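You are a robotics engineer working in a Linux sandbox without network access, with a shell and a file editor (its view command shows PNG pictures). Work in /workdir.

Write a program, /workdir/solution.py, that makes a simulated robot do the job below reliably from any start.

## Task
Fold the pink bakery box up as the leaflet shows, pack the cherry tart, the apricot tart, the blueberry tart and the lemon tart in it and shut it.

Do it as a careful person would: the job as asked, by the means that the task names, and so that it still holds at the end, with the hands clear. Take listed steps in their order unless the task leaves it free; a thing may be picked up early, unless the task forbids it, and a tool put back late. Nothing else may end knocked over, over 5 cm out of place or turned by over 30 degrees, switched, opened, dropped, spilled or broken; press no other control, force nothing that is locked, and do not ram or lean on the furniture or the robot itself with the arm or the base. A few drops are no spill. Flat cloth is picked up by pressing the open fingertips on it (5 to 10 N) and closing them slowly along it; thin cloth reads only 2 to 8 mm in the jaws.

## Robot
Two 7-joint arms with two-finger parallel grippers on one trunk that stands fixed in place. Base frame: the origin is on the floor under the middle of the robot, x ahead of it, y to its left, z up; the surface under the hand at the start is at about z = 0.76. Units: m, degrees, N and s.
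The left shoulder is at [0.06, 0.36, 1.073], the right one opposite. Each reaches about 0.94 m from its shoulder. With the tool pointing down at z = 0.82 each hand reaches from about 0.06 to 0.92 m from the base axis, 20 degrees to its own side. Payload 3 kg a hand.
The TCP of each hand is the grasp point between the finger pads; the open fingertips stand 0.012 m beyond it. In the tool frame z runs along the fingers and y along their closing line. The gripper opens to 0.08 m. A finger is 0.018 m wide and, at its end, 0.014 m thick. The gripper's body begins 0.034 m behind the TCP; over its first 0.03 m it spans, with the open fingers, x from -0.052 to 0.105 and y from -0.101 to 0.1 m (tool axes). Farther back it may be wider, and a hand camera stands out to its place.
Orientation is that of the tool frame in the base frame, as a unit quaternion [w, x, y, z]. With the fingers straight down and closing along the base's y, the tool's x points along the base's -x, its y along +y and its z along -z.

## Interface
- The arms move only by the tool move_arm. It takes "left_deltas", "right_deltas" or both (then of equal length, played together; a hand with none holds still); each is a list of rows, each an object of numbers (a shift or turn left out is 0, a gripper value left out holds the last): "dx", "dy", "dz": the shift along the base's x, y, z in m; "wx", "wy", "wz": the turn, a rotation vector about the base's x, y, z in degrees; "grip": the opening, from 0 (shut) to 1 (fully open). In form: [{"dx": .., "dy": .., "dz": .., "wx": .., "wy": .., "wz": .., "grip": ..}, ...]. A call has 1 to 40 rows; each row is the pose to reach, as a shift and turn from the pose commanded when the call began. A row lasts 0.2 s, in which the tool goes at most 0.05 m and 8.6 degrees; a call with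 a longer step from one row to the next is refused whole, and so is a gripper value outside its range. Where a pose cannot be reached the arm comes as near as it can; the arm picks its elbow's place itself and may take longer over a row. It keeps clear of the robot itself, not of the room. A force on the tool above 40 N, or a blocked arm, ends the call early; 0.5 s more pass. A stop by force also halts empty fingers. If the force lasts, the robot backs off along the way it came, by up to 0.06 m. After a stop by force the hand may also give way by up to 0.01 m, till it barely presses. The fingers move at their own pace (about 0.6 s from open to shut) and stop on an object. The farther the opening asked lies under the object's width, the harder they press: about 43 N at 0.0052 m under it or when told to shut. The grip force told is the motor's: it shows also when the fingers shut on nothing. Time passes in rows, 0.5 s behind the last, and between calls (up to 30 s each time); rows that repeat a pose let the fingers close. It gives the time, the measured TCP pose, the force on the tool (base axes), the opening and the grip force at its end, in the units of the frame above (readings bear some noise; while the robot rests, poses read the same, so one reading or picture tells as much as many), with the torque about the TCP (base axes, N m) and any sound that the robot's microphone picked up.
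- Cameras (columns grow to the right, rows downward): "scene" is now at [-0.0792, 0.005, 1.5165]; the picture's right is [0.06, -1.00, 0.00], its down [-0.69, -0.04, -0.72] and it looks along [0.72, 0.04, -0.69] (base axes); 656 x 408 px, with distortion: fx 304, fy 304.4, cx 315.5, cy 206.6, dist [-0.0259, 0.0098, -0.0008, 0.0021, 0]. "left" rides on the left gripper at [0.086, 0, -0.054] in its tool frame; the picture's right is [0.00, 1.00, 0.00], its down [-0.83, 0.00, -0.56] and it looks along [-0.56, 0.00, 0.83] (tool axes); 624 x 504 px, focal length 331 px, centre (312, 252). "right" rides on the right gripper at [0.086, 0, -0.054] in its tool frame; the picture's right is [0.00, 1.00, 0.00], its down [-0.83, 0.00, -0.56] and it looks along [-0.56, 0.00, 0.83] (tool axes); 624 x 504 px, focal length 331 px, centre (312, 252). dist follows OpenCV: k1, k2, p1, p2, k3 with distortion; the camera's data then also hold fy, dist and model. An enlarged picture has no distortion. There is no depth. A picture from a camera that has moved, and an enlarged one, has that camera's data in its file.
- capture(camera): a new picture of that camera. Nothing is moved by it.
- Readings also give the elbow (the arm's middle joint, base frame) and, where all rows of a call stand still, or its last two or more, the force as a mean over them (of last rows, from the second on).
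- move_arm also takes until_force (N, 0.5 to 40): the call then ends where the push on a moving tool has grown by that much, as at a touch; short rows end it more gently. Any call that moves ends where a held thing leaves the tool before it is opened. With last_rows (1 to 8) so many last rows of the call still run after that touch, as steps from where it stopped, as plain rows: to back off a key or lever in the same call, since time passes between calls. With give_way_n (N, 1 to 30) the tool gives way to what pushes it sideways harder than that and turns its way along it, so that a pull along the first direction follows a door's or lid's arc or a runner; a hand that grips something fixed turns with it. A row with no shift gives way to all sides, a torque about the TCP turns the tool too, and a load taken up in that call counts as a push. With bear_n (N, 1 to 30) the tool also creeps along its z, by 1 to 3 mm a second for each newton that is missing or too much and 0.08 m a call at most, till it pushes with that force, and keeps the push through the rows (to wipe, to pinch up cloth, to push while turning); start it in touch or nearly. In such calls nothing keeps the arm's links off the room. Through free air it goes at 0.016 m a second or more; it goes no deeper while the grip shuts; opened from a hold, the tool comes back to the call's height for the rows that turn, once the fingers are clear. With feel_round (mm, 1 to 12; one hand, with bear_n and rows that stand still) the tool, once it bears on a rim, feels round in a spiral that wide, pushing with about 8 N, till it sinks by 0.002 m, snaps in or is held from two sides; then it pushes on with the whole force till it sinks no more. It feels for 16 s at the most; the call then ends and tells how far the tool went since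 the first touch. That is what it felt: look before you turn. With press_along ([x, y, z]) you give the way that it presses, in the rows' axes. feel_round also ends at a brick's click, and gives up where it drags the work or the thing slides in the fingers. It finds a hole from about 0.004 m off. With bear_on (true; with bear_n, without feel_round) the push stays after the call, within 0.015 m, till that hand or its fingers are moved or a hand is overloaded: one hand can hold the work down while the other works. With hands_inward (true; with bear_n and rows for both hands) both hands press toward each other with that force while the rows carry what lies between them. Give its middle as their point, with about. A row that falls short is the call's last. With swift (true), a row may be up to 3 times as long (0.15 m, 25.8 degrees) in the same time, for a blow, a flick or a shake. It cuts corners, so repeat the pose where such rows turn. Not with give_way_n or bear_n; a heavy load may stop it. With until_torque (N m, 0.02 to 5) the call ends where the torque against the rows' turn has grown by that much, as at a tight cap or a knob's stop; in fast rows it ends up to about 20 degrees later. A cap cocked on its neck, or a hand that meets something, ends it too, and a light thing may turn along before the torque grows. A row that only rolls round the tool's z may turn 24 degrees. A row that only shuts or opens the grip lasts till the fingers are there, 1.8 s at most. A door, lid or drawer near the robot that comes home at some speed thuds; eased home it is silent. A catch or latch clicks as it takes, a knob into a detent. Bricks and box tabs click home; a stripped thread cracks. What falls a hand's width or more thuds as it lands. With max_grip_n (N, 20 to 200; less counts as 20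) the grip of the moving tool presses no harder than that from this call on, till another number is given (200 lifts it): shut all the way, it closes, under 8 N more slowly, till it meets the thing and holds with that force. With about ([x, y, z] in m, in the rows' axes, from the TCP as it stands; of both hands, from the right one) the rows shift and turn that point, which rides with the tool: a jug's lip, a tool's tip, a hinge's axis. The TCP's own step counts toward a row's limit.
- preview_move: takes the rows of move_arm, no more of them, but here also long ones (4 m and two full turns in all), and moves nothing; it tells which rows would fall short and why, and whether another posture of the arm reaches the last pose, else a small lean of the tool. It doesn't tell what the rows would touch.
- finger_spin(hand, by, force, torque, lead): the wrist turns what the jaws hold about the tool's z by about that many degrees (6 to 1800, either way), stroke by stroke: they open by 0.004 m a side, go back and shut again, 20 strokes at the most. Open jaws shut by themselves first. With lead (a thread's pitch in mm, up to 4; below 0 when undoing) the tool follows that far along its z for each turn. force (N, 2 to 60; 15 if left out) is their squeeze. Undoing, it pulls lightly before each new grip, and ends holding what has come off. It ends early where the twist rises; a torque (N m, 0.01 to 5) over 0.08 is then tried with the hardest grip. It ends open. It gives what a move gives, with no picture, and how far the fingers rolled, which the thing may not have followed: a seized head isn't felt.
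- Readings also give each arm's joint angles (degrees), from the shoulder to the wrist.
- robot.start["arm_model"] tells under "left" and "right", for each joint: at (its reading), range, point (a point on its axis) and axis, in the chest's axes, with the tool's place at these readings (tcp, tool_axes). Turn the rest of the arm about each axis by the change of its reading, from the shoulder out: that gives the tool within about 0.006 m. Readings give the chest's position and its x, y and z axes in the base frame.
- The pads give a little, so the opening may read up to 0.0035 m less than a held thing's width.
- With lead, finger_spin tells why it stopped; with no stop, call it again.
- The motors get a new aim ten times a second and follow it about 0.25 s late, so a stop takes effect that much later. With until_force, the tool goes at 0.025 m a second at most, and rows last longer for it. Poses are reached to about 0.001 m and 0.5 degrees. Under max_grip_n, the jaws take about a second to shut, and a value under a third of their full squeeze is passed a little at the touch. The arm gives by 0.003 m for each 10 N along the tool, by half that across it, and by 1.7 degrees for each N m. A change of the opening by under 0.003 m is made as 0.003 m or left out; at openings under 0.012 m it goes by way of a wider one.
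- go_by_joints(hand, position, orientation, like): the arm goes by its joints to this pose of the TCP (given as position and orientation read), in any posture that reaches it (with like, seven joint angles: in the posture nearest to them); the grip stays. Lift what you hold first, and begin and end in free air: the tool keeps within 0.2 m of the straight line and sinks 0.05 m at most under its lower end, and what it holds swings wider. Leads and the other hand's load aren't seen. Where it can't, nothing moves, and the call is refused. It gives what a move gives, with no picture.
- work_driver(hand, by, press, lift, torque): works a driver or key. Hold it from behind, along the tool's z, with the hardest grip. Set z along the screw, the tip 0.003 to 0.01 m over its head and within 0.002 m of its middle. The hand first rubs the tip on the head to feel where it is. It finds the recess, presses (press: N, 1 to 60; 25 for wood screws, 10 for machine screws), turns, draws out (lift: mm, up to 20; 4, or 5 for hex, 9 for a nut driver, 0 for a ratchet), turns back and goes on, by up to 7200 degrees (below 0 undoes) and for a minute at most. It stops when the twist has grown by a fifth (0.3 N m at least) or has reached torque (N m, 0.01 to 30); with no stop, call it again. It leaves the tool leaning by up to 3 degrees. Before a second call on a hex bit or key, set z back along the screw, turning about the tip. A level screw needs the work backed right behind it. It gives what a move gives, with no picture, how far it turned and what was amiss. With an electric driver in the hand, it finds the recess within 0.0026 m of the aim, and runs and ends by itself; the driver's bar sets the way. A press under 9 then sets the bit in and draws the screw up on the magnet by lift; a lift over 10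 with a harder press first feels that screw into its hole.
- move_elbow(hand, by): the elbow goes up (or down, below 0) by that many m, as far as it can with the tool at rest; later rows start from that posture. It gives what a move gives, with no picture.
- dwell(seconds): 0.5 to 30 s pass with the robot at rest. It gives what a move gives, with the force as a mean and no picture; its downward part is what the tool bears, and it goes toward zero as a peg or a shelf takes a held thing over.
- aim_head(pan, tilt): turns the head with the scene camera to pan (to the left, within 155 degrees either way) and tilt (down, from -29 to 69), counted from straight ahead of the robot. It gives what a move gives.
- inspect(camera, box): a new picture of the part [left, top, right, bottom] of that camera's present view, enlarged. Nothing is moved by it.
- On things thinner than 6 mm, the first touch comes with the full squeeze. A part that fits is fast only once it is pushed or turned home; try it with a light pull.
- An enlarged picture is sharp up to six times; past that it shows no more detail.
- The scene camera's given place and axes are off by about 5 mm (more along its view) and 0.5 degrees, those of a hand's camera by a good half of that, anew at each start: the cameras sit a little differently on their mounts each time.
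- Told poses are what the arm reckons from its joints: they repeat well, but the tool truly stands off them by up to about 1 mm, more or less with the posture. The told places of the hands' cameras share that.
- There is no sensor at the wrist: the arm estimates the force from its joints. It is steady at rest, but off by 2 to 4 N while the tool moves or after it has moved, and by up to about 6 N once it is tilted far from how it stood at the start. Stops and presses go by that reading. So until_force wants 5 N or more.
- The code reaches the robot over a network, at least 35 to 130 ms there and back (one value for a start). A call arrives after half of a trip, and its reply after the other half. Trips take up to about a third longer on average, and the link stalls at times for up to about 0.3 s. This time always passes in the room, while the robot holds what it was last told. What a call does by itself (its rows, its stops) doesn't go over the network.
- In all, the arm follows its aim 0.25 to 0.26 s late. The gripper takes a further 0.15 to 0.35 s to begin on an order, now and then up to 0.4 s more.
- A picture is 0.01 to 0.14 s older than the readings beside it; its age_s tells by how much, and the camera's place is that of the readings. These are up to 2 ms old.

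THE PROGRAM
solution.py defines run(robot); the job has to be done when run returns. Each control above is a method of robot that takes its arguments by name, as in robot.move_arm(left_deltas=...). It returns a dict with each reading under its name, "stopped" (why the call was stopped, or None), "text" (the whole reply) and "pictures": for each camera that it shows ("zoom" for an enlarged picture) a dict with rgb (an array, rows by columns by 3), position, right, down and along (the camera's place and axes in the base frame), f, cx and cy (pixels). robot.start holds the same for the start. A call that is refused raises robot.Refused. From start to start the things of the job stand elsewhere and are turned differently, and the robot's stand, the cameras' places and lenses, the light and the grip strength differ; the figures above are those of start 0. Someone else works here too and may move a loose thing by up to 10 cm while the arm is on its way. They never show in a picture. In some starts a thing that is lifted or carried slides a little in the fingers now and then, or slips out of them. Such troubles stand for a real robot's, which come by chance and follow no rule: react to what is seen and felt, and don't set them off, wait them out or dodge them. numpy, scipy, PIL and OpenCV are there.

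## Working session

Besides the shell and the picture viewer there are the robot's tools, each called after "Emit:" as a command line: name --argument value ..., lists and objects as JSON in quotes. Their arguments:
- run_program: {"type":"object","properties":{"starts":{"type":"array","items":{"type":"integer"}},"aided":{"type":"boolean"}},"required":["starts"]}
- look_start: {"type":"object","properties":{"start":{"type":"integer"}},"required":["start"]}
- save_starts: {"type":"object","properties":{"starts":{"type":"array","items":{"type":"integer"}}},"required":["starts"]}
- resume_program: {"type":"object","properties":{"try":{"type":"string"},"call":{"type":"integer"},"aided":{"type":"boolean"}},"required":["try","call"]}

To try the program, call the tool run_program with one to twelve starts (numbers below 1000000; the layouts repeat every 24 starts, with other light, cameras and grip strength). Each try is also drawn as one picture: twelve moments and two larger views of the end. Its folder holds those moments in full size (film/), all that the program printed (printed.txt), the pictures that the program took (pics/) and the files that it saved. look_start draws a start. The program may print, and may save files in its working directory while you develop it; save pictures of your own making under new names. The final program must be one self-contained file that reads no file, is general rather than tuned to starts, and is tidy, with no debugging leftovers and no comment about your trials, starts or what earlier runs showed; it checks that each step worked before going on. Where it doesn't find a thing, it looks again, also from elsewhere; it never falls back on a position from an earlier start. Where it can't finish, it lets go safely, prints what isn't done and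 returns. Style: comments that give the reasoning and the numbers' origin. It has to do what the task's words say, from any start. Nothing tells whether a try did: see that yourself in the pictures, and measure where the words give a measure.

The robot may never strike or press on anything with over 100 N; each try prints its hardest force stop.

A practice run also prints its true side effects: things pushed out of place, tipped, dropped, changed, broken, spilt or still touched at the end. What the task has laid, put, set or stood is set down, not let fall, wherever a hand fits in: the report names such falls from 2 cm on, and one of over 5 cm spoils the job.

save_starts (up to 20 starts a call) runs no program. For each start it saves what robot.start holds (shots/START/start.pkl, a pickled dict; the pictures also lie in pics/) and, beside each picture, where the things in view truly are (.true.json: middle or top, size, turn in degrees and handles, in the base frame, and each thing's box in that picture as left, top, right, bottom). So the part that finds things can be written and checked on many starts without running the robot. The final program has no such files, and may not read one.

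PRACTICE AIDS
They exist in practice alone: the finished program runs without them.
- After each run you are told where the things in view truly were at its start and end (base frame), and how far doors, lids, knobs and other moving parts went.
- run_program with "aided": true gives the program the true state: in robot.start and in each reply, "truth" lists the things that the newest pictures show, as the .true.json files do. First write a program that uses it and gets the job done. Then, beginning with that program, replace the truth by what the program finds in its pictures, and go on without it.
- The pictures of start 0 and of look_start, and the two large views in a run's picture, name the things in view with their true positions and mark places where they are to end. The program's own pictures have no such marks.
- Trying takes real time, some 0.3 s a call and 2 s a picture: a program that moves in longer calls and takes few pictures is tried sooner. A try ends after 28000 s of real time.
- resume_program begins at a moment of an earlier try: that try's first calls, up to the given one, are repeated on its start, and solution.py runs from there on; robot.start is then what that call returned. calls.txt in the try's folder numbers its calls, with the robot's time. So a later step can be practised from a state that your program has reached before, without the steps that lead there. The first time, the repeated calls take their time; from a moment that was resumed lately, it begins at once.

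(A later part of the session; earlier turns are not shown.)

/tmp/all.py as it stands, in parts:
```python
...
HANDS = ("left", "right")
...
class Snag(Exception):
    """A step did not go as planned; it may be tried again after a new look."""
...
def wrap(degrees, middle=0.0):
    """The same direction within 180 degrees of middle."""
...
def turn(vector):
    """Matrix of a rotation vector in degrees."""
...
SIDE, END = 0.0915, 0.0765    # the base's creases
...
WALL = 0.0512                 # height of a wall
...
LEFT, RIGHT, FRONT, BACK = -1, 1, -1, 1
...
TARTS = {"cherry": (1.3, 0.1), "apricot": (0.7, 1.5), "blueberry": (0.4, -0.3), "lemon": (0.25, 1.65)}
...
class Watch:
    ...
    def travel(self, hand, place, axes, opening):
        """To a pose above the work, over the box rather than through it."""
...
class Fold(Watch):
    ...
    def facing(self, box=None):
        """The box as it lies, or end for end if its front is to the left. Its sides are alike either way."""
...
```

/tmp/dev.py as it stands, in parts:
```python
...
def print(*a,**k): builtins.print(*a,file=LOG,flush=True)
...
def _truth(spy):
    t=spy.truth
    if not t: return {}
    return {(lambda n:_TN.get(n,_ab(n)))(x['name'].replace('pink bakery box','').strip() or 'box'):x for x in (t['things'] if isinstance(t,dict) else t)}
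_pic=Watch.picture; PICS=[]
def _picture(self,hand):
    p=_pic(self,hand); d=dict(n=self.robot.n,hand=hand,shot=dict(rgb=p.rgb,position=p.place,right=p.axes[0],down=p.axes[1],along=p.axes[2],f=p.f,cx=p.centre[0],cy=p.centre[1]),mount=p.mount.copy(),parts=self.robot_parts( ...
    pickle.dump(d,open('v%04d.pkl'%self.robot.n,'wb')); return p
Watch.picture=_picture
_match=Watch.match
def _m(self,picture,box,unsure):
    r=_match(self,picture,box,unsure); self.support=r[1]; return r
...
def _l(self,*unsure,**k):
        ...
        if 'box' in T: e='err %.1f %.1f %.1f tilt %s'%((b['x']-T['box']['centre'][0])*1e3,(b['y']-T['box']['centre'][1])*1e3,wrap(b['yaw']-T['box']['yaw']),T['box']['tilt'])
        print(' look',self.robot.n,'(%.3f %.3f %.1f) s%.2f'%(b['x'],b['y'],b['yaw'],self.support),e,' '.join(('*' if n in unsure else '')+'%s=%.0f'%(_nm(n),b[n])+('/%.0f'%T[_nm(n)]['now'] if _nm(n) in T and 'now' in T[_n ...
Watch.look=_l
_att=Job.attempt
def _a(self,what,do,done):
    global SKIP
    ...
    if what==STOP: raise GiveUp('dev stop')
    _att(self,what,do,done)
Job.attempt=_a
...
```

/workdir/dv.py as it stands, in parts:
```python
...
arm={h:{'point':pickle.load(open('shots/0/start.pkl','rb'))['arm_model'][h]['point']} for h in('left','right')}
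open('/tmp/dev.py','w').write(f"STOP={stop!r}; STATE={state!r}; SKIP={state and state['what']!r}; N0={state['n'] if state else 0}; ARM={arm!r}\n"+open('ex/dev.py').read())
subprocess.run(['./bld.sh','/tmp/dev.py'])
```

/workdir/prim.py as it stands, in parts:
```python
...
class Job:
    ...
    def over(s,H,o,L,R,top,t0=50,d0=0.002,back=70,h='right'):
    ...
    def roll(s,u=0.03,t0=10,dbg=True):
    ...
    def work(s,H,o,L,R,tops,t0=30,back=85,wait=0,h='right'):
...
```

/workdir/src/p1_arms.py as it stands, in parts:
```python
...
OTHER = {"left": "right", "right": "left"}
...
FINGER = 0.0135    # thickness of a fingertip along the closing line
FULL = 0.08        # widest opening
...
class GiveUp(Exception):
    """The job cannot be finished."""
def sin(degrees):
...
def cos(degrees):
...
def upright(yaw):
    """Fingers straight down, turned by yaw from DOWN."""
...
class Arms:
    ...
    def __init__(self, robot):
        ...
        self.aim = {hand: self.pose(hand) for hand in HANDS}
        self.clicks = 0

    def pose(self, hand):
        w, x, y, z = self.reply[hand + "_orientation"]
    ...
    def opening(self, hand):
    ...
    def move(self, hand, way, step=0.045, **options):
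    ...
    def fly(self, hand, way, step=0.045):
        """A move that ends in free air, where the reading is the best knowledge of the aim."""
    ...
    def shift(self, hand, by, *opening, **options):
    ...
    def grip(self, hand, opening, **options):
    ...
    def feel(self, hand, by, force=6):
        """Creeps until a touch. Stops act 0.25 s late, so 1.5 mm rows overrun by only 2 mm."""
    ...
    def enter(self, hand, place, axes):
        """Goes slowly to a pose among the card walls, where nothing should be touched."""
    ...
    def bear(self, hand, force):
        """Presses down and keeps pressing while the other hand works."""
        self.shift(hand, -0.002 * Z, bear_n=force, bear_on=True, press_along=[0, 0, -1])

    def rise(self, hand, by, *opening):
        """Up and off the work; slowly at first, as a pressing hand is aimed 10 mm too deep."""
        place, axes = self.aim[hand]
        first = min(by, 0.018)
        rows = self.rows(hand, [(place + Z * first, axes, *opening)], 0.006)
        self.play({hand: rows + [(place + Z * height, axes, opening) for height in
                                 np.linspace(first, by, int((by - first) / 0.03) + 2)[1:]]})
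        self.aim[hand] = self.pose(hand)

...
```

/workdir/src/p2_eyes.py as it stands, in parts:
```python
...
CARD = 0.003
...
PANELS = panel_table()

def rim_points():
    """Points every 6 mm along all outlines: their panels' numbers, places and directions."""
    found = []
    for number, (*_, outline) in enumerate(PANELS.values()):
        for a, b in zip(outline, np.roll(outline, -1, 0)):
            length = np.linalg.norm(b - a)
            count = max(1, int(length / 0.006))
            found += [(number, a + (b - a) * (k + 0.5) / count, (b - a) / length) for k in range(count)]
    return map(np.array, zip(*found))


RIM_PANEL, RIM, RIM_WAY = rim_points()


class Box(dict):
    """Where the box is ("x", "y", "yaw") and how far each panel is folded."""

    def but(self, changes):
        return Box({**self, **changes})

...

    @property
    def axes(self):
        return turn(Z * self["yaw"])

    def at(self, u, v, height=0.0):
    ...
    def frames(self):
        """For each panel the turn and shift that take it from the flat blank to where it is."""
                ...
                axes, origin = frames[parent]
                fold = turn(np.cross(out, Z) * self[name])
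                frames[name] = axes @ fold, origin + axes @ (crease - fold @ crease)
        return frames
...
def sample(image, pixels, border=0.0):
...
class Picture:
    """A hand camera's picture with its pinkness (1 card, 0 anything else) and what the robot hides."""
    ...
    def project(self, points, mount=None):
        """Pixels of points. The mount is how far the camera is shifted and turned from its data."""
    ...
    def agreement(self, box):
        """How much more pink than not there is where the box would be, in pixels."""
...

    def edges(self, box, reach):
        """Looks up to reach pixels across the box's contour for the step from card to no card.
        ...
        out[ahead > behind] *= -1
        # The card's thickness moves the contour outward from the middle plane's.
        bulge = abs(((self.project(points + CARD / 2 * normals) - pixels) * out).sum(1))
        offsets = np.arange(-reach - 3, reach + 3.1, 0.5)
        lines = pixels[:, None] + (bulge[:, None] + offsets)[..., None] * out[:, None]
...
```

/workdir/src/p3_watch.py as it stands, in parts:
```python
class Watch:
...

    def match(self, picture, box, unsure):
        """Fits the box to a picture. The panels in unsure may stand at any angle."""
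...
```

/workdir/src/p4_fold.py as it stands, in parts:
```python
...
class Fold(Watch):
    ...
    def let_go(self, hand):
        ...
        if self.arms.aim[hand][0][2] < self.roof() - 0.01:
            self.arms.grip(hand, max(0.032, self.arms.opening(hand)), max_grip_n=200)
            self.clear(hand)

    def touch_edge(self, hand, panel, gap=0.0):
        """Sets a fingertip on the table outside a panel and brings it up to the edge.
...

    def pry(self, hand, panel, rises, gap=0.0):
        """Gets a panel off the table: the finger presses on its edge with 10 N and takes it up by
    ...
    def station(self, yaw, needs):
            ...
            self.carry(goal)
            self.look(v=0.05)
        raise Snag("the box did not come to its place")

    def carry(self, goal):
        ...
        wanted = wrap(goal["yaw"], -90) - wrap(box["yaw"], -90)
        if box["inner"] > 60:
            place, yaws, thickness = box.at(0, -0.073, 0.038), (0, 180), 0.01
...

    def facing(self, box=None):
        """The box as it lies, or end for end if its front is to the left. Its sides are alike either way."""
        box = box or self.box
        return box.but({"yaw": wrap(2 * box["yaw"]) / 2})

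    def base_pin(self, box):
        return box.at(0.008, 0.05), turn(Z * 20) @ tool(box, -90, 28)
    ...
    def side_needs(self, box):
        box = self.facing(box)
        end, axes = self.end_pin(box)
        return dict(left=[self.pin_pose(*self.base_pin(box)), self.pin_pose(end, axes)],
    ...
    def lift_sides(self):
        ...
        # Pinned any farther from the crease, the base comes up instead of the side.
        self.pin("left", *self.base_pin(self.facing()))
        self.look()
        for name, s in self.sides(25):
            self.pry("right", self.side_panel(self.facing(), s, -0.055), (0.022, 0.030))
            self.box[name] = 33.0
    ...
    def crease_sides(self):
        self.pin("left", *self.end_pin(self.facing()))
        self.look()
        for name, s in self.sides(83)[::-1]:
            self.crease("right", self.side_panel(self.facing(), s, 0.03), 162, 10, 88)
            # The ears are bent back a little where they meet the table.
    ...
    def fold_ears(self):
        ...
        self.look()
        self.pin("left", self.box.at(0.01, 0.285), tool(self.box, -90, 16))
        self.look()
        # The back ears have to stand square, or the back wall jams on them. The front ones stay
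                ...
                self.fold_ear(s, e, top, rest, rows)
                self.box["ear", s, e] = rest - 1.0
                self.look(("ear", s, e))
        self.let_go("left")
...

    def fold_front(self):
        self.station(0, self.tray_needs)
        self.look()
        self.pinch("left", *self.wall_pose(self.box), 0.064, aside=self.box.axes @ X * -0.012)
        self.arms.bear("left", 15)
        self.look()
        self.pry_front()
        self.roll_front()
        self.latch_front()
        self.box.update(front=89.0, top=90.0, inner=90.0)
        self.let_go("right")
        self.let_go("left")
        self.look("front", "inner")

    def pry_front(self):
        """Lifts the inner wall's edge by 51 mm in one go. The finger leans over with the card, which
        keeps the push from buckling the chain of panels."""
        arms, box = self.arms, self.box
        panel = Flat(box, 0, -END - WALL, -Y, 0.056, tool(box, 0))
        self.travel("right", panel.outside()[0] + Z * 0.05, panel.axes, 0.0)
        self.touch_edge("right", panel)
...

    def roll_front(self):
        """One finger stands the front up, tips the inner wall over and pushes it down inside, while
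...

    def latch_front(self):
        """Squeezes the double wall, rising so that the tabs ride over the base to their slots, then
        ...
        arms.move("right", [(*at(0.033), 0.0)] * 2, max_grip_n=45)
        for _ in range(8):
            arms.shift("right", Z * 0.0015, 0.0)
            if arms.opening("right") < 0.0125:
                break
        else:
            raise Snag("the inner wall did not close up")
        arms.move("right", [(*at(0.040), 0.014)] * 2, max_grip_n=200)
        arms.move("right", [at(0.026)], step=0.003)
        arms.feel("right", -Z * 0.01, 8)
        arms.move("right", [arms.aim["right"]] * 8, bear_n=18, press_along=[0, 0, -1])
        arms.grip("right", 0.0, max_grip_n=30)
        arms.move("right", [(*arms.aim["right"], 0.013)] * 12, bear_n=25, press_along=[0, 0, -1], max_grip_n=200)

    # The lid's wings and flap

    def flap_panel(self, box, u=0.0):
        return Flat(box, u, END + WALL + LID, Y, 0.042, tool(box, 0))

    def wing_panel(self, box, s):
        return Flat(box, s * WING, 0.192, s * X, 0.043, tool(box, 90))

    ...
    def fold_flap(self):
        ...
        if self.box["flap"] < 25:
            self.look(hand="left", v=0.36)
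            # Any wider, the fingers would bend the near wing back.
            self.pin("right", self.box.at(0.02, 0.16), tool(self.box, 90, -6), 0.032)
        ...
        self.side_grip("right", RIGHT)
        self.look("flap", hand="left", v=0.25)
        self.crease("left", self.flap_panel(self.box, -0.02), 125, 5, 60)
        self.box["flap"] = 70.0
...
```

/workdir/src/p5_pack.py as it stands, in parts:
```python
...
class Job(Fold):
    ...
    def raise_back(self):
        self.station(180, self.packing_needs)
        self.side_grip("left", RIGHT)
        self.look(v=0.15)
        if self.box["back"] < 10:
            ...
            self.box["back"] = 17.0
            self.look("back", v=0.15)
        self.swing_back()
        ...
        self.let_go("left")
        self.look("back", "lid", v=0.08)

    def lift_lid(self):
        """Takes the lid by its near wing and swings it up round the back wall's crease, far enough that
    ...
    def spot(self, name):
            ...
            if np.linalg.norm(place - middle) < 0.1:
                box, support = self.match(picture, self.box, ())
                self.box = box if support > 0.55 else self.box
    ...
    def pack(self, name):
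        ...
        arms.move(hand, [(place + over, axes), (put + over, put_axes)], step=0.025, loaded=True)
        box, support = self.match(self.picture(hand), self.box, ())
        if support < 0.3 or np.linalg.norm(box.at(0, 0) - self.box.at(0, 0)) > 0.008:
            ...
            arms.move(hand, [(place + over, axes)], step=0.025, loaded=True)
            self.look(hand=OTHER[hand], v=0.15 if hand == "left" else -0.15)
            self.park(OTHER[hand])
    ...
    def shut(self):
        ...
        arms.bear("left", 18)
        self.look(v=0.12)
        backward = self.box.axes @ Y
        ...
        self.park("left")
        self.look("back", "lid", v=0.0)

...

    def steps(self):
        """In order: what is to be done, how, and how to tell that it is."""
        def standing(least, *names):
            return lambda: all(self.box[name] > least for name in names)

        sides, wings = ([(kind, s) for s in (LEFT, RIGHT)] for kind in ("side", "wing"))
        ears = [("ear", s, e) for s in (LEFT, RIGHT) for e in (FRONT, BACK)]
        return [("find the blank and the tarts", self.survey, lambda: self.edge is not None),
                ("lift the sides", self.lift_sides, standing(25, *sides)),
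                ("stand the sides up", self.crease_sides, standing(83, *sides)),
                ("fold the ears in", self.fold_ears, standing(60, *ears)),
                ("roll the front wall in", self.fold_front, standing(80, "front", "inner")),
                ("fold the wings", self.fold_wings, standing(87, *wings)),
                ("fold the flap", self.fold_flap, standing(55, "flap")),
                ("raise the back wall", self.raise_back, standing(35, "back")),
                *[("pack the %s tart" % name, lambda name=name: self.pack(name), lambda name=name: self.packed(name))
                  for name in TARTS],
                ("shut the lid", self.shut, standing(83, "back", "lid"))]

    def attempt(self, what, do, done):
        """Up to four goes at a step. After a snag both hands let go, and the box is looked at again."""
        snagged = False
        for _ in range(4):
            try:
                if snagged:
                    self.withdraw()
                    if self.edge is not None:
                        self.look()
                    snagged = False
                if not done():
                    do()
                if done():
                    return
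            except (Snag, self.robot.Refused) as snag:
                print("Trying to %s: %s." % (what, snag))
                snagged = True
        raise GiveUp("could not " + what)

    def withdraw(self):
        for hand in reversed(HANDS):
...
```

View /tmp/z1.png

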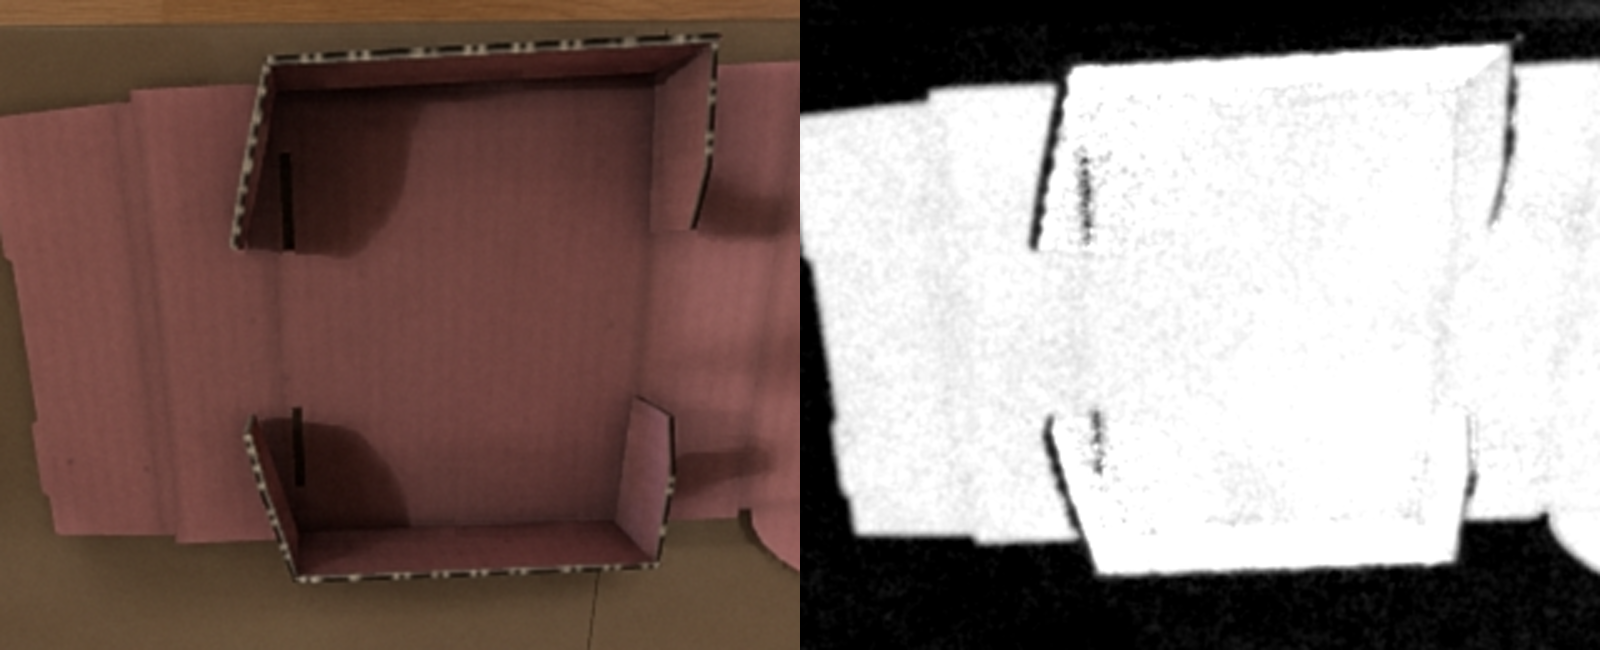

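```bash
cd /workdir && cat sub.py bld.sh
cat > /tmp/ed1.py <<'E'
from sub import *
f='src/p2_eyes.py'
between(f,'def rim_points():','class Box(dict):','''def rim_points():
    """Points every 6 mm along all outlines: their panels' numbers, places and directions, and whether
    they lie on a cut edge rather than on a crease between two panels."""
    outlines = [outline for *_, outline in PANELS.values()]
    found = []
    for number, outline in enumerate(outlines):
        for a, b in zip(outline, np.roll(outline, -1, 0)):
            length = np.linalg.norm(b - a)
            count = max(1, int(length / 0.006))
            for point in a + (b - a) * (np.arange(count)[:, None] + 0.5) / count:
                gaps = [cv2.pointPolygonTest(np.float32(other[:, :2]), tuple(point[:2]), True) for other in outlines]
                found.append((number, point, (b - a) / length, sorted(gaps)[-2] < -0.0003))
    return map(np.array, zip(*found))


RIM_PANEL, RIM, RIM_WAY, RIM_CUT = rim_points()


''')
sub(f,'''    """Where the box is ("x", "y", "yaw") and how far each panel is folded."""
''','''    """Where the box is ("x", "y", "yaw") and how far each panel is folded. The creases on either side
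    of the narrow "top" cannot be told apart, so "inner" is their sum."""
''',
'''                fold = turn(np.cross(out, Z) * self[name])
''','''                fold = turn(np.cross(out, Z) * (self["inner"] / 2 if name in ("top", "inner") else self[name]))
''',
'''        # The card's thickness moves the contour outward from the middle plane's.
        bulge = abs(((self.project(points + CARD / 2 * normals) - pixels) * out).sum(1))
''','''        # A crease is pink all round, but at a cut edge the pink ends with the face that the camera sees.
        normals *= np.sign(((self.place - points) * normals).sum(1, keepdims=True))
        bulge = ((self.project(points + CARD / 2 * normals) - pixels) * out).sum(1)
        bulge = np.where(RIM_CUT, bulge, abs(bulge))
''',
'''    def edges(self, box, reach):''','''    def ear_line(self, box, ear):
        """From 0 to 1: how clearly an ear's upper edge shows, as a line of bare core against the pink."""
        axes, origin = box.frames()[ear]
        pixels = self.project(np.linspace(*PANELS[ear][3][3:], 12) @ axes.T + origin)[None]
        return float(((1 - sample(self.pink, pixels)) * sample(self.open, pixels)).mean())

    def edges(self, box, reach):''')
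f='src/p3_watch.py'
s=open(f).read(); s=s[:s.index('    def match(self')]+'''    def likeliest(self, picture, box, name):
        """Tries all angles of a panel, and with the front or back wall those of what hangs on it.
        Where the picture does not tell them apart, the expected ones win."""
        names = {"front": ["front", "inner"], "back": ["back", "lid"]}.get(name, [name])
        limits = {"front": (-3, 95), "inner": (-3, 183), "back": (-3, 95)}
        step = 3 if len(names) == 1 else 8

        def angles(name):
            low, high = limits.get(name, (-40, 125))
            return [angle for angle in box[name] + np.arange(-60, 61) * step if low < angle < high]

        def merit(trial):
            line = 500 * picture.ear_line(trial, name) if name[0] == "ear" else 0
            return picture.agreement(trial) + line - 2 * sum(abs(trial[name] - box[name]) for name in names)

        return max((box.but(dict(zip(names, values))) for values in itertools.product(*map(angles, names))), key=merit), names

    def match(self, picture, box, unsure=()):
        """Fits the box to a picture. The panels in unsure may stand at any angle."""
        leeway = {"x": 0.01, "y": 0.01, "yaw": 3.0}
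        box, _ = fit([picture], box, leeway, reaches=(12, 8, 5))
        leeway.update({name: 2.0 for name in PANELS if box[name]})
        for name in unsure:
            box, names = self.likeliest(picture, box, name)
            leeway.update(dict.fromkeys(names, 6.0))
        return fit([picture], box, leeway, reaches=(8, 5, 3, 3))

    def look(self, *unsure, hand="right", v=-0.06):
        """Finds the box anew, from above the point of its middle line that lies v to the left.
        A true fit has 85 % of its contour or more on edges; a poorer one gets a second opinion."""
        fits = []
        for dx, dy in ((-0.04, 0.0), (-0.09, -0.05), (0.02, -0.08)):
            x, y, _ = self.box.facing().at(0, v)
            picture = self.view(hand, x + dx, y + (dy if hand == "right" else -dy))
            fits.append(self.match(picture, self.box, unsure))
            if fits[-1][1] < 0.8:
                moved = search(picture, self.box, self.box.at(0, 0), range(-45, 46, 5))
                fits.append(self.match(picture, moved, unsure))
            box, support = max(fits, key=lambda fitted: fitted[1])
            if support > 0.75:
                break
        if support < 0.5:
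            raise Snag("the box does not look as it should")
        self.box = box

    def confirm(self, *unsure, **where):
        """Looks again once a hand holds the box, in case it was moved while that hand was on its way."""
        before = self.box
        self.look(*unsure, **where)
        if max(np.linalg.norm(self.box.at(0, v) - before.at(0, v)) for v in (0, 0.15)) > 0.015:
            raise Snag("the box has moved")
'''
open(f,'w').write(s)
sub('src/p2_eyes.py','''    @property
    def axes(self):''','''    def facing(self):
        """The box as it lies, or end for end if its lid is to the right. Its base is alike either way."""
        return self.but({"yaw": wrap(2 * self["yaw"]) / 2})

    @property
    def axes(self):''')
E
python3 /tmp/ed1.py
cat > /tmp/t4.py <<'E'
import pickle,sys,glob,time,re
for k in ('p1_arms','p2_eyes','p3_watch'): exec(open(f'/workdir/src/{k}.py').read())
def _nm(k): return k if isinstance(k,str) else {'side':'%ss','wing':'%slw','ear':'%s%se'}[k[0]]%(('lr'[k[1]>0],)+(('fb'[k[2]>0],) if len(k)>2 else ()))
W=Watch.__new__(Watch)
def show(n,b,su,T,names):
    e='err %.1f %.1f %.1f'%((b['x']-T['box']['centre'][0])*1e3,(b['y']-T['box']['centre'][1])*1e3,wrap(b['yaw']-T['box']['yaw'])) if 'box' in T else ''
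    print(n,'s%.2f'%su,e,' '.join('%s=%.0f'%(_nm(k),b[k])+('/%.0f'%(T[_nm(k)]['now']+(T['top']['now'] if k=='inner' and 'top' in T else 0)) if _nm(k) in T and 'now' in T[_nm(k)] else '') for k in names))
if __name__=='__main__':
  for run in sys.argv[1:]:
    D=[pickle.load(open(f,'rb')) for f in sorted(glob.glob(f'/workdir/runs/{run}/v*.pkl'))]
    M={h:np.zeros(6) for h in HANDS}; k=6 if D[5]['hand']=='left' and D[6]['hand']=='right' else 7
    P=[Picture(d['shot'],M[d['hand']],d['parts']) for d in D[k-4:k]]
    b,su=fit(P,Box(D[k-1]['box']),{"x":.02,"y":.02,"yaw":5},list(M.values())); show('cal',b,su,D[k-2]['truth'],[])
    for i,d in enumerate(D[k:]):
        b=Box(d['box']); b['inner']+=b['top']; b['top']=0
        un=[n for n in PANELS if n[0] in('side','ear') and (b[n] or b['side',n[1]])]+['front']*int(b['ear',1,1]>60)
        t=time.time(); r,su=W.match(Picture(d['shot'],M[d['hand']],d['parts']),b,un)
        if i%2==0 or 'front' in un: show(d['n'],r,su,d['truth'],un+['inner']*('front' in un))
E
python3 /tmp/t4.py 054_start0 054_start20
```

```text
def sub(f,*pairs):
    f='/workdir/'+f; s=open(f).read()
    for a,b in zip(pairs[::2],pairs[1::2]):
        assert s.count(a)==1,(f,a,s.count(a))
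        s=s.replace(a,b)
    open(f,'w').write(s)
def between(f,a,b,new):
    f='/workdir/'+f; s=open(f).read(); i=s.index(a); j=s.index(b,i+1) if b else len(s); open(f,'w').write(s[:i]+new+s[j:])
#!/bin/sh
cd /workdir; for f in src/p*.py; do cat $f; printf '\n\n'; done > /tmp/all.py
python3 - "$@" <<'P'
import sys
s=open('/tmp/all.py').read().rstrip()+'\n'
for f in sys.argv[1:]: s+='\n\n'+open(f).read()
open('/workdir/solution.py','w').write(s)
P
cal s0.98 err 1.8 -0.9 0.2 
17 s0.97 err 2.1 -1.1 0.3 
31 s1.00 err 1.5 -1.2 0.1 
63 s0.97 err 1.8 -0.9 -0.1 ls=30/30 lfe=0 lbe=-17/0 rs=30/31 rfe=4 rbe=-12/0
79 s0.96 err 1.9 -1.2 0.5 ls=92/92 lfe=-38 lbe=-29/-26 rs=30/31 rfe=6 rbe=0/0
91 s0.97 err 0.8 -1.1 0.2 ls=92/92 lfe=-26 lbe=-27/-26 rs=87/88 rfe=-13/-13 rbe=-12/-13
105 s0.94 err 0.8 -1.3 0.5 ls=92 lfe=-39 lbe=-28/-26 rs=88/88 rfe=75/74 rbe=-12/-13
122 s0.92 err 1.2 -1.5 -0.4 ls=90 lfe=74 lbe=86/87 rs=88/88 rfe=76/74 rbe=-12/-13
131 s0.94 err 1.3 -1.8 0.1 ls=90 lfe=74 lbe=83/87 rs=89/89 rfe=76/74 rbe=86/87 front=1 inner=-2
135 s0.90 err 1.0 -0.4 0.2 ls=90 lfe=74 lbe=86/87 rs=89/89 rfe=76/74 rbe=85/87 front=2 inner=-1
141 s0.95 err 1.2 -0.6 0.4 ls=91/90 lfe=74/74 lbe=89/87 rs=89/88 rfe=73/74 rbe=88/87 front=2/0 inner=-1
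175 s0.92 err 0.5 -0.5 0.2 ls=90/90 lfe=23/74 lbe=89/87 rs=88/88 rfe=32/74 rbe=86/87 front=1/0 inner=23/18
182 s0.91 err -0.5 -0.9 0.2 ls=91/90 lfe=75/74 lbe=89/87 rs=88/88 rfe=34/74 rbe=87/87 front=1/0 inner=23/18
189 s0.91 err 0.8 -0.2 0.2 ls=90/90 lfe=75/74 lbe=89/87 rs=88/88 rfe=28/74 rbe=87/87 front=1/0 inner=23/18
196 s0.90 err 1.1 -0.5 0.2 ls=90/90 lfe=75/74 lbe=86/87 rs=88/88 rfe=27/74 rbe=85/87 front=2/0 inner=23/18
cal s0.93 err 2.8 -0.9 -0.3 
19 s0.97 err 2.7 -2.1 -0.3 
35 s0.99 err 2.7 -1.1 -0.3 
57 s0.98 err 3.2 -0.9 -0.0 rs=33/30 rfe=0/0 rbe=-18/0
81 s0.97 err 2.4 -1.3 -0.1 ls=32/30 lfe=-2 lbe=-1/0 rs=30/30 rfe=4 rbe=1/0
97 s0.97 err 2.0 -1.9 0.1 ls=91/90 lfe=-21 lbe=-14/-21 rs=88/88 rfe=-13/-12 rbe=-12/-12
109 s0.96 err 1.8 -1.6 0.3 ls=90/90 lfe=-21 lbe=-14/-21 rs=87/88 rfe=-12/-12 rbe=-12/-12
123 s0.94 err 1.8 -1.0 -0.2 ls=90 lfe=-21 lbe=-17/-21 rs=88/88 rfe=75/74 rbe=-12/-12
140 s0.92 err 2.4 -2.3 -0.2 ls=90 lfe=74 lbe=83/86 rs=89/88 rfe=77/74 rbe=-12/-12
149 s0.92 err 1.8 -0.9 0.3 ls=90 lfe=74 lbe=83/86 rs=89/88 rfe=76/74 rbe=86/87 front=2 inner=-2
153 s0.90 err 1.9 -1.5 0.3 ls=91 lfe=74 lbe=86/86 rs=89/88 rfe=76/74 rbe=85/87 front=2 inner=-2
159 s0.93 err 2.6 -1.2 0.2 ls=91/90 lfe=74/74 lbe=89/86 rs=89/88 rfe=73/74 rbe=85/87 front=2/0 inner=-1
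192 s0.90 err 2.3 -1.8 0.4 ls=90/89 lfe=77/74 lbe=80/86 rs=88/88 rfe=79/74 rbe=82/87 front=1/0 inner=30/23
194 s0.91 err 2.5 -1.3 0.4 ls=90/89 lfe=77/74 lbe=80/86 rs=88/88 rfe=78/74 rbe=82/87 front=1/0 inner=27/23
200 s0.93 err 2.1 -2.2 -0.4 ls=91/90 lfe=77/74 lbe=89/86 rs=89/88 rfe=79 rbe=82/87 front=0/0 inner=30
232 s0.91 err 2.7 -1.5 -0.2 ls=90/90 lfe=71/74 lbe=92/86 rs=88/88 rfe=73/74 rbe=89/87 front=3/0 inner=49/49
240 s0.92 err 2.5 -1.2 0.4 ls=90/90 lfe=71/74 lbe=86/86 rs=88/88 rfe=75/74 rbe=88/87 front=2/0 inner=52/1
242 s0.91 err 2.6 -1.9 0.4 ls=90/90 lfe=68/74 lbe=90/86 rs=89/88 rfe=71/74 rbe=87/87 front=2/0 inner=50/49
248 s0.88 err 2.1 0.6 -0.5 ls=91/90 lfe=5/74 lbe=89/86 rs=89/88 rfe=21 rbe=95/87 front=2/0 inner=48
282 s0.86 err 2.2 -1.5 -0.2 ls=90/90 lfe=74/74 lbe=86/86 rs=88/88 rfe=33/74 rbe=87/87 front=5/0 inner=60/60
289 s0.89 err 2.2 -1.8 -0.2 ls=90/90 lfe=26/74 lbe=89/86 rs=88/88 rfe=22/74 rbe=85/87 front=4/0 inner=61/60
296 s0.89 err 1.9 -1.7 -0.2 ls=90/90 lfe=75/74 lbe=86/86 rs=88/88 rfe=27/74 rbe=85/87 front=4/0 inner=61/60
303 s0.89 err 2.1 -1.5 -0.1 ls=90/90 lfe=75/74 lbe=90/86 rs=88/88 rfe=28/74 rbe=87/87 front=4/0 inner=60/60
```

```bash
cd /workdir && cat > /tmp/ed2.py <<'E'
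from sub import *
f='src/p1_arms.py'
sub(f,'''        self.clicks = 0

''','''        self.pressing = dict.fromkeys(HANDS, 0.0)
        self.clicks = 0

''',
'''        self.shift(hand, -0.002 * Z, bear_n=force, bear_on=True, press_along=[0, 0, -1])
''','''        self.shift(hand, -0.002 * Z, bear_n=force, bear_on=True, press_along=[0, 0, -1])
        self.pressing[hand] = force

    def release(self, hand, opening):
        """Opens the jaws. The arm gives 0.3 mm a newton, so a pressing hand backs off by that much
        meanwhile, or it would drop onto the work."""
        force, self.pressing[hand] = self.pressing[hand], 0.0
        place, axes = self.aim[hand]
        self.move(hand, [(place + Z * 0.0004 * force, axes, opening)] * 2, max_grip_n=200)
''')
f='src/p4_fold.py'
sub(f,'''            self.arms.grip(hand, max(0.032, self.arms.opening(hand)), max_grip_n=200)
''','''            self.arms.release(hand, max(0.032, self.arms.opening(hand)))
''')
between(f,'    def touch_edge(','    def pry(','''    def touch_edge(self, hand, panel, gap=0.0, height=0.0):
        """Sets a fingertip down outside a panel and brings it up to the edge.
        Gives how far that lies from where it was seen."""
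        arms = self.arms
        start = panel.outside(gap)[0] + Z * height
        arms.fly(hand, [(start + Z * above, panel.axes, gap) for above in (0.03, 0.016, 0.008)])
        arms.move(hand, [(start - Z * 0.0014, panel.axes)], until_force=5)
        for _ in range(4):
            # Rubbing on the table can pass for the touch, so the push has to be seen to build up.
            free = np.array(arms.reply[hand + "_force"]) @ panel.out
            arms.feel(hand, -panel.out * 0.012)
            arms.shift(hand, Z * 0.0002, bear_n=10, press_along=list(-panel.out))
            off = (arms.pose(hand)[0] - start) @ panel.out + 0.008
            if off < -0.01:
                break
            if arms.reply[hand + "_force"] @ panel.out > min(free, 1) + 3.5:
                return off
        raise Snag("the panel's edge was not felt")

''')
sub(f,'''    def facing(self, box=None):
        """The box as it lies, or end for end if its front is to the left. Its sides are alike either way."""
        box = box or self.box
        return box.but({"yaw": wrap(2 * box["yaw"]) / 2})

''','',
'''        box = self.facing(box)
''','''        box = box.facing()
''',
'''        if box["inner"] > 60:''','''        if box["inner"] > 160:''',
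'''self.base_pin(self.facing()))
        self.look()''','''self.base_pin(self.box.facing()))
        self.confirm()''',
'''self.end_pin(self.facing()))
        self.look()''','''self.end_pin(self.box.facing()))
        self.confirm()''',
'self.side_panel(self.facing(), s, -0.055)','self.side_panel(self.box.facing(), s, -0.055)',
'self.side_panel(self.facing(), s, 0.03)','self.side_panel(self.box.facing(), s, 0.03)',
'''tool(self.box, -90, 16))
        self.look()''','''tool(self.box, -90, 16))
        self.confirm()''',
'''                self.box["ear", s, e] = rest - 1.0
''','''                self.box["ear", s, e] = rest - 3.0
''',
'''0.048)
        self.look(v=0.05)''','''0.048)
        self.confirm(v=0.05)''',
'''0.032)
            self.look(hand="left", v=0.36)''','''0.032)
            self.confirm(hand="left", v=0.36)''',
'''        self.look("flap", hand="left", v=0.25)
        self.crease''','''        self.confirm("flap", hand="left", v=0.25)
        self.crease''',
)
between(f,'    def fold_front(self):','    def pry_front(','''    def fold_front(self):
        self.station(0, self.tray_needs)
        self.look()
        self.pinch("left", *self.wall_pose(self.box), 0.064, aside=self.box.axes @ X * -0.012)
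        self.arms.bear("left", 15)
        self.confirm()
        if self.box["front"] + self.box["inner"] < 12:
            self.pry_front()
            self.box["inner"] = 20.0
            self.look("front")
        if self.box["inner"] < 90:
            self.stand_front()
        self.tuck_front()
        self.latch_front()
        self.box.update(front=89.0, inner=180.0)
        self.let_go("right")
        self.look("front")
        self.let_go("left")

''')
between(f,'    def roll_front(self):','    def latch_front(','''    def stand_front(self):
        """One finger stands the front wall up by the inner wall's edge, then tips that over. The edge is
        taken up by friction until the inner wall is 42 degrees steep; from there it can be pushed."""
        def at(front, inner):
            slope = front + inner
            along = np.array([-cos(slope), sin(slope)])
            tip = WALL * np.array([-cos(front), sin(front)]) + CARD / 2 * np.array([-sin(slope), -cos(slope)])
            tip += 0.056 * along - [0, 0.014] if slope < 90 else 0.042 * along
            return self.straddle(tip[0] - END - FINGER, max(tip[1], 0), np.interp(slope, [150, 180], [0.036, 0.05]))

        front, inner = max(0.0, self.box["front"] - 2), self.box["inner"]
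        place, axes, gap = at(front, inner)
        panel = Flat(self.box, 0, 0, -Y, (self.box.at(0, 0) - place) @ self.box.axes @ Y - gap / 2 - FINGER, axes)
        self.travel("right", place + panel.out * 0.008 + Z * 0.06, axes, gap)
        off = np.zeros(3)
        if front + inner < 35:
            self.touch_edge("right", panel, gap)
            off = self.arms.pose("right")[0] - place
        else:
            self.arms.enter("right", place + panel.out * 0.012, axes)
        steep = max(inner, 42)
        way = [*(at(front, angle) for angle in np.arange(inner + 2, steep, 2)),
               *(at(angle, steep) for angle in np.arange(front, 90, 3)),
               *(at(90, angle) for angle in np.linspace(steep, 90, 11))]
        self.arms.move("right", [(place + off * max(0, 1 - k / 25), *rest) for k, (place, *rest) in enumerate(way)])

    def tuck_front(self):
        """One finger pushes the inner wall down inside while the other keeps the front wall upright."""
        def at(angle):
            arm = np.interp(angle, [0, 60], [0.030, 0.038])
            v = -0.0697 + arm * cos(angle) + CARD / 2 * sin(angle)
            # The outer finger comes down wide of the wall's top before it closes in.
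            return self.straddle(v, WALL - arm * sin(angle) + CARD / 2 * cos(angle),
                                 v + np.interp(angle, [20, 40], [0.092, 0.0785]))

        first = 0
        if self.box["inner"] >= 90:
            # It has been in and sprung out again: wide jaws take it from both sides.
            place, axes, _ = self.straddle(-0.05, 0.034, FULL)
            self.travel("right", place - self.box.axes @ Y * 0.012 + Z * 0.06, axes, FULL)
            self.arms.move("right", [self.straddle(-0.03, 0.06, FULL), self.straddle(-0.03, 0.034, FULL),
                                     self.straddle(-0.005, 0.034, FULL)], step=0.004)
            first = 24
        # The jaws lag behind the arm, so they are given time to catch up.
        for low, high in ((first, 21), (24, 41), (44, 61)):
            self.arms.move("right", [at(angle) for angle in range(low, high, 4)])
        self.arms.move("right", [self.straddle(v, height, v + 0.0785)
                                 for v, height in ((-0.055, 0.019), (-0.060, 0.019), (-0.065, 0.020))])

''')
between(f,'''        for _ in range(8):
            arms.shift("right", Z * 0.0015, 0.0)''',"    # The lid's wings",'''        for _ in range(8):
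            arms.shift("right", Z * 0.0015, 0.0)
            if arms.opening("right") < 0.0125:
                break
        # Closed up, the two walls and the ears between them measure 10 mm.
        if not 0.007 < arms.opening("right") < 0.0125:
            raise Snag("the inner wall did not close up")
        arms.move("right", [(*at(0.040), 0.014)] * 2, max_grip_n=200)
        clicks = arms.clicks
        arms.move("right", [at(0.026)], step=0.003)
        arms.feel("right", -Z * 0.01, 8)
        for _ in range(2):
            arms.move("right", [arms.aim["right"]] * 8, bear_n=18, press_along=[0, 0, -1])
            arms.grip("right", 0.0, max_grip_n=30)
            arms.move("right", [(*arms.aim["right"], 0.013)] * 12, bear_n=25, press_along=[0, 0, -1], max_grip_n=200)
            if arms.clicks >= clicks + 2:
                break
        arms.pressing["right"] = 25

''')
f='src/p5_pack.py'
sub(f,'''        self.side_grip("left", RIGHT)
        self.look(v=0.15)''','''        self.side_grip("left", RIGHT)
        self.confirm(v=-0.15)''',
'self.look("back", v=0.15)','self.look("back", v=-0.15)',
'''        self.look("back", "lid", v=0.08)

''','''        self.look("back", v=-0.08)

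''',
'''        self.look("back", "lid", v=0.08)
        # The''','''        self.look("back", v=-0.08)
        # The''',
'self.look(v=0.12)','self.confirm(v=-0.12)',
'self.look("back", "lid", v=0.0)','self.look("back", v=0.0)',
'self.look(hand=OTHER[hand], v=0.15 if hand == "left" else -0.15)','self.look(hand=OTHER[hand], v=-0.15 if hand == "left" else 0.15)',
'''self.match(picture, self.box, ())''','self.match(picture, self.box)',
'''self.match(self.picture(hand), self.box, ())''','self.match(self.picture(hand), self.box)',
)
between(f,'    def steps(self):','    def withdraw(','''    def steps(self):
        """In order: what is to be done, how, how to tell that it is, and the panels that it moves."""
        def folding(what, do, panels, least, also=lambda: True):
            return what, do, lambda: all(self.box[name] > least for name in panels) and also(), panels

        sides, wings = ([(kind, s) for s in (LEFT, RIGHT)] for kind in ("side", "wing"))
        ears = [("ear", s, e) for s in (LEFT, RIGHT) for e in (FRONT, BACK)]
        return [("find the blank and the tarts", self.survey, lambda: self.edge is not None, []),
                folding("lift the sides", self.lift_sides, sides, 22),
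                folding("stand the sides up", self.crease_sides, sides, 83),
                folding("fold the ears in", self.fold_ears, ears, 60),
                folding("roll the front wall in", self.fold_front, ["front"], 80, lambda: self.box["inner"] > 160),
                folding("fold the wings", self.fold_wings, wings, 87),
                folding("fold the flap", self.fold_flap, ["flap"], 55),
                folding("raise the back wall", self.raise_back, ["back"], 35),
                *[("pack the %s tart" % name, lambda name=name: self.pack(name), lambda name=name: self.packed(name), [])
                  for name in TARTS],
                folding("shut the lid", self.shut, ["back"], 83, lambda: self.box["lid"] > 83)]

    def attempt(self, what, do, done, panels):
        """Up to four goes at a step. After a snag both hands let go, and the box is looked at again."""
        snagged = False
        for _ in range(4):
            try:
                if snagged:
                    self.withdraw()
                    if self.edge is not None:
                        self.look(*panels)
                    snagged = False
                if not done():
                    do()
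                if done():
                    return
            except (Snag, self.robot.Refused) as snag:
                print("Trying to %s: %s." % (what, snag))
                snagged = True
        raise GiveUp("could not " + what)

''')
sub('src/p4_fold.py','in self.sides(25):','in self.sides(22):')
sub('ex/dev.py','def _m(self,picture,box,unsure):','def _m(self,picture,box,unsure=()):','def _a(self,what,do,done):','def _a(self,what,do,done,panels):','_att(self,what,do,done)','_att(self,what,do,done,panels)',
"    if not t: return {}\n    return {","    if not t: return {}\n    T={",
"else t)}\n","else t)}\n    if 'top' in T and 'inner' in T: T['inner']=dict(now=T['inner']['now']+T['top']['now'])\n    else: T.pop('inner',0)\n    T.pop('top',0); return T\n",
"if n in unsure or (","if n in unsure or (n=='inner' and 'front' in unsure) or (n=='lid' and 'back' in unsure) or (",
"_att=Job.attempt","""_te=Fold.touch_edge
def _t(self,*a,**k):
    r=_te(self,*a,**k); print('  edge %.1f'%(r*1e3),self.robot.n); return r
Fold.touch_edge=_t
_att=Job.attempt""")
E
python3 /tmp/ed2.py && sed -i 's/def touch_edge(self, hand, panel, gap=0.0, height=0.0):/def touch_edge(self, hand, panel, gap=0.0):/; s/start = panel.outside(gap)\[0\] + Z \* height/start, _ = panel.outside(gap)/' src/p4_fold.py && cat mock.py | head -70; grep -h "touch_edge" runs/054_start{0,7,20}/trace.txt | grep -v "fly<" | grep " shift<touch" | cut -c1-140
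```

```text
"""dry run of the motions on all layouts: python errors, row limits, reach"""
import sys,pickle,subprocess,time
subprocess.run(['./bld.sh']); 
import kin,lay
exec(open('solution.py').read())
np.set_printoptions(precision=3,suppress=True)
class Fake:
    class Refused(Exception): pass
    def __init__(s,k):
        s.start=pickle.load(open(f'shots/{k}/start.pkl','rb')); s.r={a:b for a,b in s.start.items() if a not in('pictures','arm_model')}; s.t=0; s.bad={}; s.thick=.003
        s.arm={h:kin.Arm(s.start,h) for h in HANDS}; s.q={h:np.radians(s.start[h+'_joint angles']) for h in HANDS}
    def move_arm(s,**k):
        s.r=dict(s.r,stopped=None,text='')
        for h in HANDS:
            rows=k.get(h+'_deltas')
            if not rows: continue
            assert len(rows)<=40
            w,x,y,z=s.r[h+'_orientation']; R0=Rotation.from_quat([x,y,z,w]).as_matrix(); p0=np.array(s.r[h+'_position']); p,R=p0,R0
            fr=sys._getframe(1); st=[]
            while fr: st.append(fr.f_code.co_name); fr=fr.f_back
            if 'feel' in st: rows=rows[:int(.008/.0015)+1]; s.r['stopped']='as much as was asked'
            for i,r in enumerate(rows):
                pn=p0+[r['dx'],r['dy'],r['dz']]; Rn=turn([r['wx'],r['wy'],r['wz']])@R0
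                assert np.linalg.norm(pn-p)<.05 and np.linalg.norm(turn_vector(Rn@R.T))<8.6,(st,pn-p,turn_vector(Rn@R.T)); p,R=pn,Rn
                if 'grip' in r: s.r[h+'_opening']=max(.0105 if s.job.box['inner']>60 and 'carry' in st else .003,r['grip']*.08)
                if i%4==3 or i==len(rows)-1:
                    s.q[h],e=s.arm[h].ik(p,R,s.q[h],it=25,margin=0.01)
                    if e>.002:
                        key=h[0]+' '+'<'.join(x for x in st if x not in('play','move','attempt','run','<lambda>','<module>','fly')); s.bad[key]=max(s.bad.get(key,(0,)),(round(float(e),3),p.round(3).tolist(),np.degrees(s.q[h]).round().tolist())); s.q[h][1:6]=np.radians([50,0,70,0,60])
            if 'pry' in st and 'bear_n' in k and len(rows)>5: p=p+np.array(k['press_along'])*.006
            x,y,z,w=Rotation.from_matrix(R).as_quat(); s.r[h+'_position']=p; s.r[h+'_orientation']=[w,x,y,z]; s.r[h+'_grasp_force']=3; s.t+=len(rows)*.2+.6
        return s.r
Watch.picture=lambda s,h:type('P',(),{'place':np.zeros(3)})
Watch.match=lambda s,p,b,u:(b,1)
def survey(s): s.box.update(x=B['centre'][0],y=B['centre'][1],yaw=B['yaw']); s.edge=EDGE; s.tarts=dict(TT); P=np.array([*TT.values()]); s.tray=P.mean(0),np.linalg.svd(P-P.mean(0))[2][:2].T; s.view('right',.6,-.3); s.park('left')
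Watch.survey=survey
def find_tarts(p,m): return dict(F.job.tarts)
_c=Fold.carry
def carry(s,g): _c(s,g); print('   carry',np.array([s.box['x']-s.edge,s.box['y'],s.box['yaw']]),end='')
Fold.carry=carry
_d=Fold.drag
def drag(s,g): _d(s,g); print('   drag',np.array([s.box['x']-s.edge,s.box['y'],s.box['yaw']]),end='')
Fold.drag=drag
_i=Job.__init__
def init(s,r): _i(s,r); r.job=s
Job.__init__=init
_w=Job.choose_slot
def cs(s,n): r=_w(s,n); w=s.way_to_pack(n,r); print('\n     ' if n=='cherry' else '',n[:2],r,round(w[0],3),w[1],w[3],round(s.arms.lean_and_yaw(w[1],s.tarts[n],w[2])[3]),end=''); return r
Job.choose_slot=cs
for k in map(int,sys.argv[1:]):
    T=lay.things(k); B=T['pink bakery box']; TT={n:np.array([*T[n+' tart']['centre'][:2],TART_TOP]) for n in TARTS}
    EDGE=.6 if k in(3,7,9,10,17,20) else .552
    print('\n##',k,B['centre'],B['yaw'],'edge',EDGE,'tray',np.mean([*TT.values()],0)[:2]); F=Fake(k); t0=time.time(); run(F); print('\n  t',round(F.t),'cpu',round(time.time()-t0))
    for a,b in F.bad.items(): print('  !!',a,b)
36 62.4 r shift<touch_edge<pry<lift_sides<_a 1 [0.808, -0.2773, 0.7716] [3.9, 1.8, 4.2] 0.0 33.0 q7 -75
42 74.0 r shift<touch_edge<pry<lift_sides<_a 1 [0.8065, -0.2775, 0.7718] [5.8, 0.2, 4.7] 0.0 32.7 q7 -75
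52 95.5 r shift<touch_edge<pry<lift_sides<_a 1 [0.4977, -0.2793, 0.7707] [-5.1, 2.8, 5.2] 0.0 33.2 q7 -69
58 107.3 r shift<touch_edge<pry<lift_sides<_a 1 [0.5015, -0.279, 0.77] [-6.7, 0.2, 3.4] 0.0 33.0 q7 -68
146 321.3 r shift<touch_edge<pry_front<fold_front<_a 1 [0.6741, -0.4236, 0.7716] [-0.1, -1.3, 6.3] 0.0 33.1 q7 -7
46 77.6 r shift<touch_edge<pry<lift_sides<_a 1 [0.8436, -0.2915, 0.7727] [6.2, 0.9, 0.0] 0.0 20.0 q7 -96
52 89.8 r shift<touch_edge<pry<lift_sides<_a 1 [0.8417, -0.2917, 0.7728] [4.7, 2.5, -0.1] 0.0 19.4 q7 -96
62 113.4 r shift<touch_edge<pry<lift_sides<_a 1 [0.5526, -0.399, 0.7709] [-5.0, -3.1, 0.8] 0.0 19.6 q7 -98
68 125.3 r shift<touch_edge<pry<lift_sides<_a 1 [0.5558, -0.3963, 0.7711] [-5.5, -1.9, 0.6] 0.0 19.7 q7 -98
165 364.8 r shift<touch_edge<pry_front<fold_front<_a 1 [0.7176, -0.4937, 0.7729] [2.6, -7.6, -1.0] 0.0 19.6 q7 -4
46 78.4 r shift<touch_edge<pry<lift_sides<_a 1 [0.8397, -0.3331, 0.7734] [7.0, 1.0, -0.2] 0.0 28.2 q7 -89
52 89.6 r shift<touch_edge<pry<lift_sides<_a 1 [0.8453, -0.3306, 0.7726] [3.1, 0.8, 3.3] 0.0 28.4 q7 -90
62 111.4 r shift<touch_edge<pry<lift_sides<_a 1 [0.535, -0.3897, 0.7704] [-4.4, -2.3, 0.7] 0.0 28.0 q7 -88
68 123.2 r shift<touch_edge<pry<lift_sides<_a 1 [0.5386, -0.3881, 0.7694] [-8.5, 1.0, 1.4] 0.0 28.0 q7 -88
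164 357.4 r shift<touch_edge<pry_front<fold_front<_a 1 [0.7331, -0.5004, 0.7736] [0.3, -5.7, -0.5] 0.0 28.4 q7 -9
205 432.2 r shift<touch_edge<pry_front<fold_front<_a 1 [0.7408, -0.5005, 0.7744] [1.9, -6.2, 2.8] 0.0 25.7 q7 -12
253 523.6 r shift<touch_edge<pry_front<fold_front<_a 1 [0.7177, -0.499, 0.7729] [1.3, -3.4, 3.9] 0.0 28.4 q7 -13
```

```bash
cd /workdir && python3 - <<'E'
from sub import *
between('src/p4_fold.py','''        for _ in range(4):
            # Rubbing''','''        raise Snag("the panel's edge was not felt")''','''        arms.feel(hand, -panel.out * 0.016)
        # Rubbing on the table can pass for the touch, so the finger pushes on till it gets no farther.
        for _ in range(5):
            before = arms.pose(hand)[0]
            arms.shift(hand, Z * 0.0001, bear_n=10, press_along=list(-panel.out))
            off = (arms.pose(hand)[0] - start) @ panel.out + 0.008
            if off < -0.008:
                break
            if (before - arms.pose(hand)[0]) @ panel.out < 0.0015:
                return off
''')
sub('mock.py',"Watch.match=lambda s,p,b,u:(b,1)","Watch.match=lambda s,p,b,u=():(b,1)","max(.0105 if s.job.box['inner']>60 and 'carry' in st else .003","max(.0105 if s.job.box['inner']>60 and 'carry' in st or 'latch_front' in st else .003")
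E
python3 mock.py 0 19 2>&1 | tail -30; python3 dv.py - 054_start0 "front"
```

```text
## 0 [0.686, -0.222, 0.761] 2.0 edge 0.552 tray [0.694 0.313]
   drag [ 0.104 -0.237  2.   ]   carry [ 0.074 -0.257  0.   ]   carry [   0.114   -0.062 -180.   ]
      ch (-0.035, 0.034) 0.014 left 5 -50 ap (0.035, -0.028) 0.015 left 0 -50 bl (-0.035, -0.028) 0.015 left 0 -90 le (0.035, 0.034) 0.015 left 0 -90
  t 779 cpu 5

## 19 [0.768, -0.326, 0.761] 153.0 edge 0.552 tray [ 0.746 -0.008]
   drag [  0.076  -0.286 153.   ]   carry [  0.025  -0.412 -66.575]   carry [ 0.1   -0.382 10.   ]   carry [ 0.08  -0.437  0.   ]   carry [   0.09    -0.197 -180.   ]
      ch (-0.035, 0.034) 0.013 right 0 60 ap (-0.035, -0.028) 0.013 right 0 60 bl (0.035, 0.034) 0.013 left 15 -30 le (0.035, -0.028) 0.014 left 5 -80
  t 828 cpu 6
resume 054_start0 call 133
```

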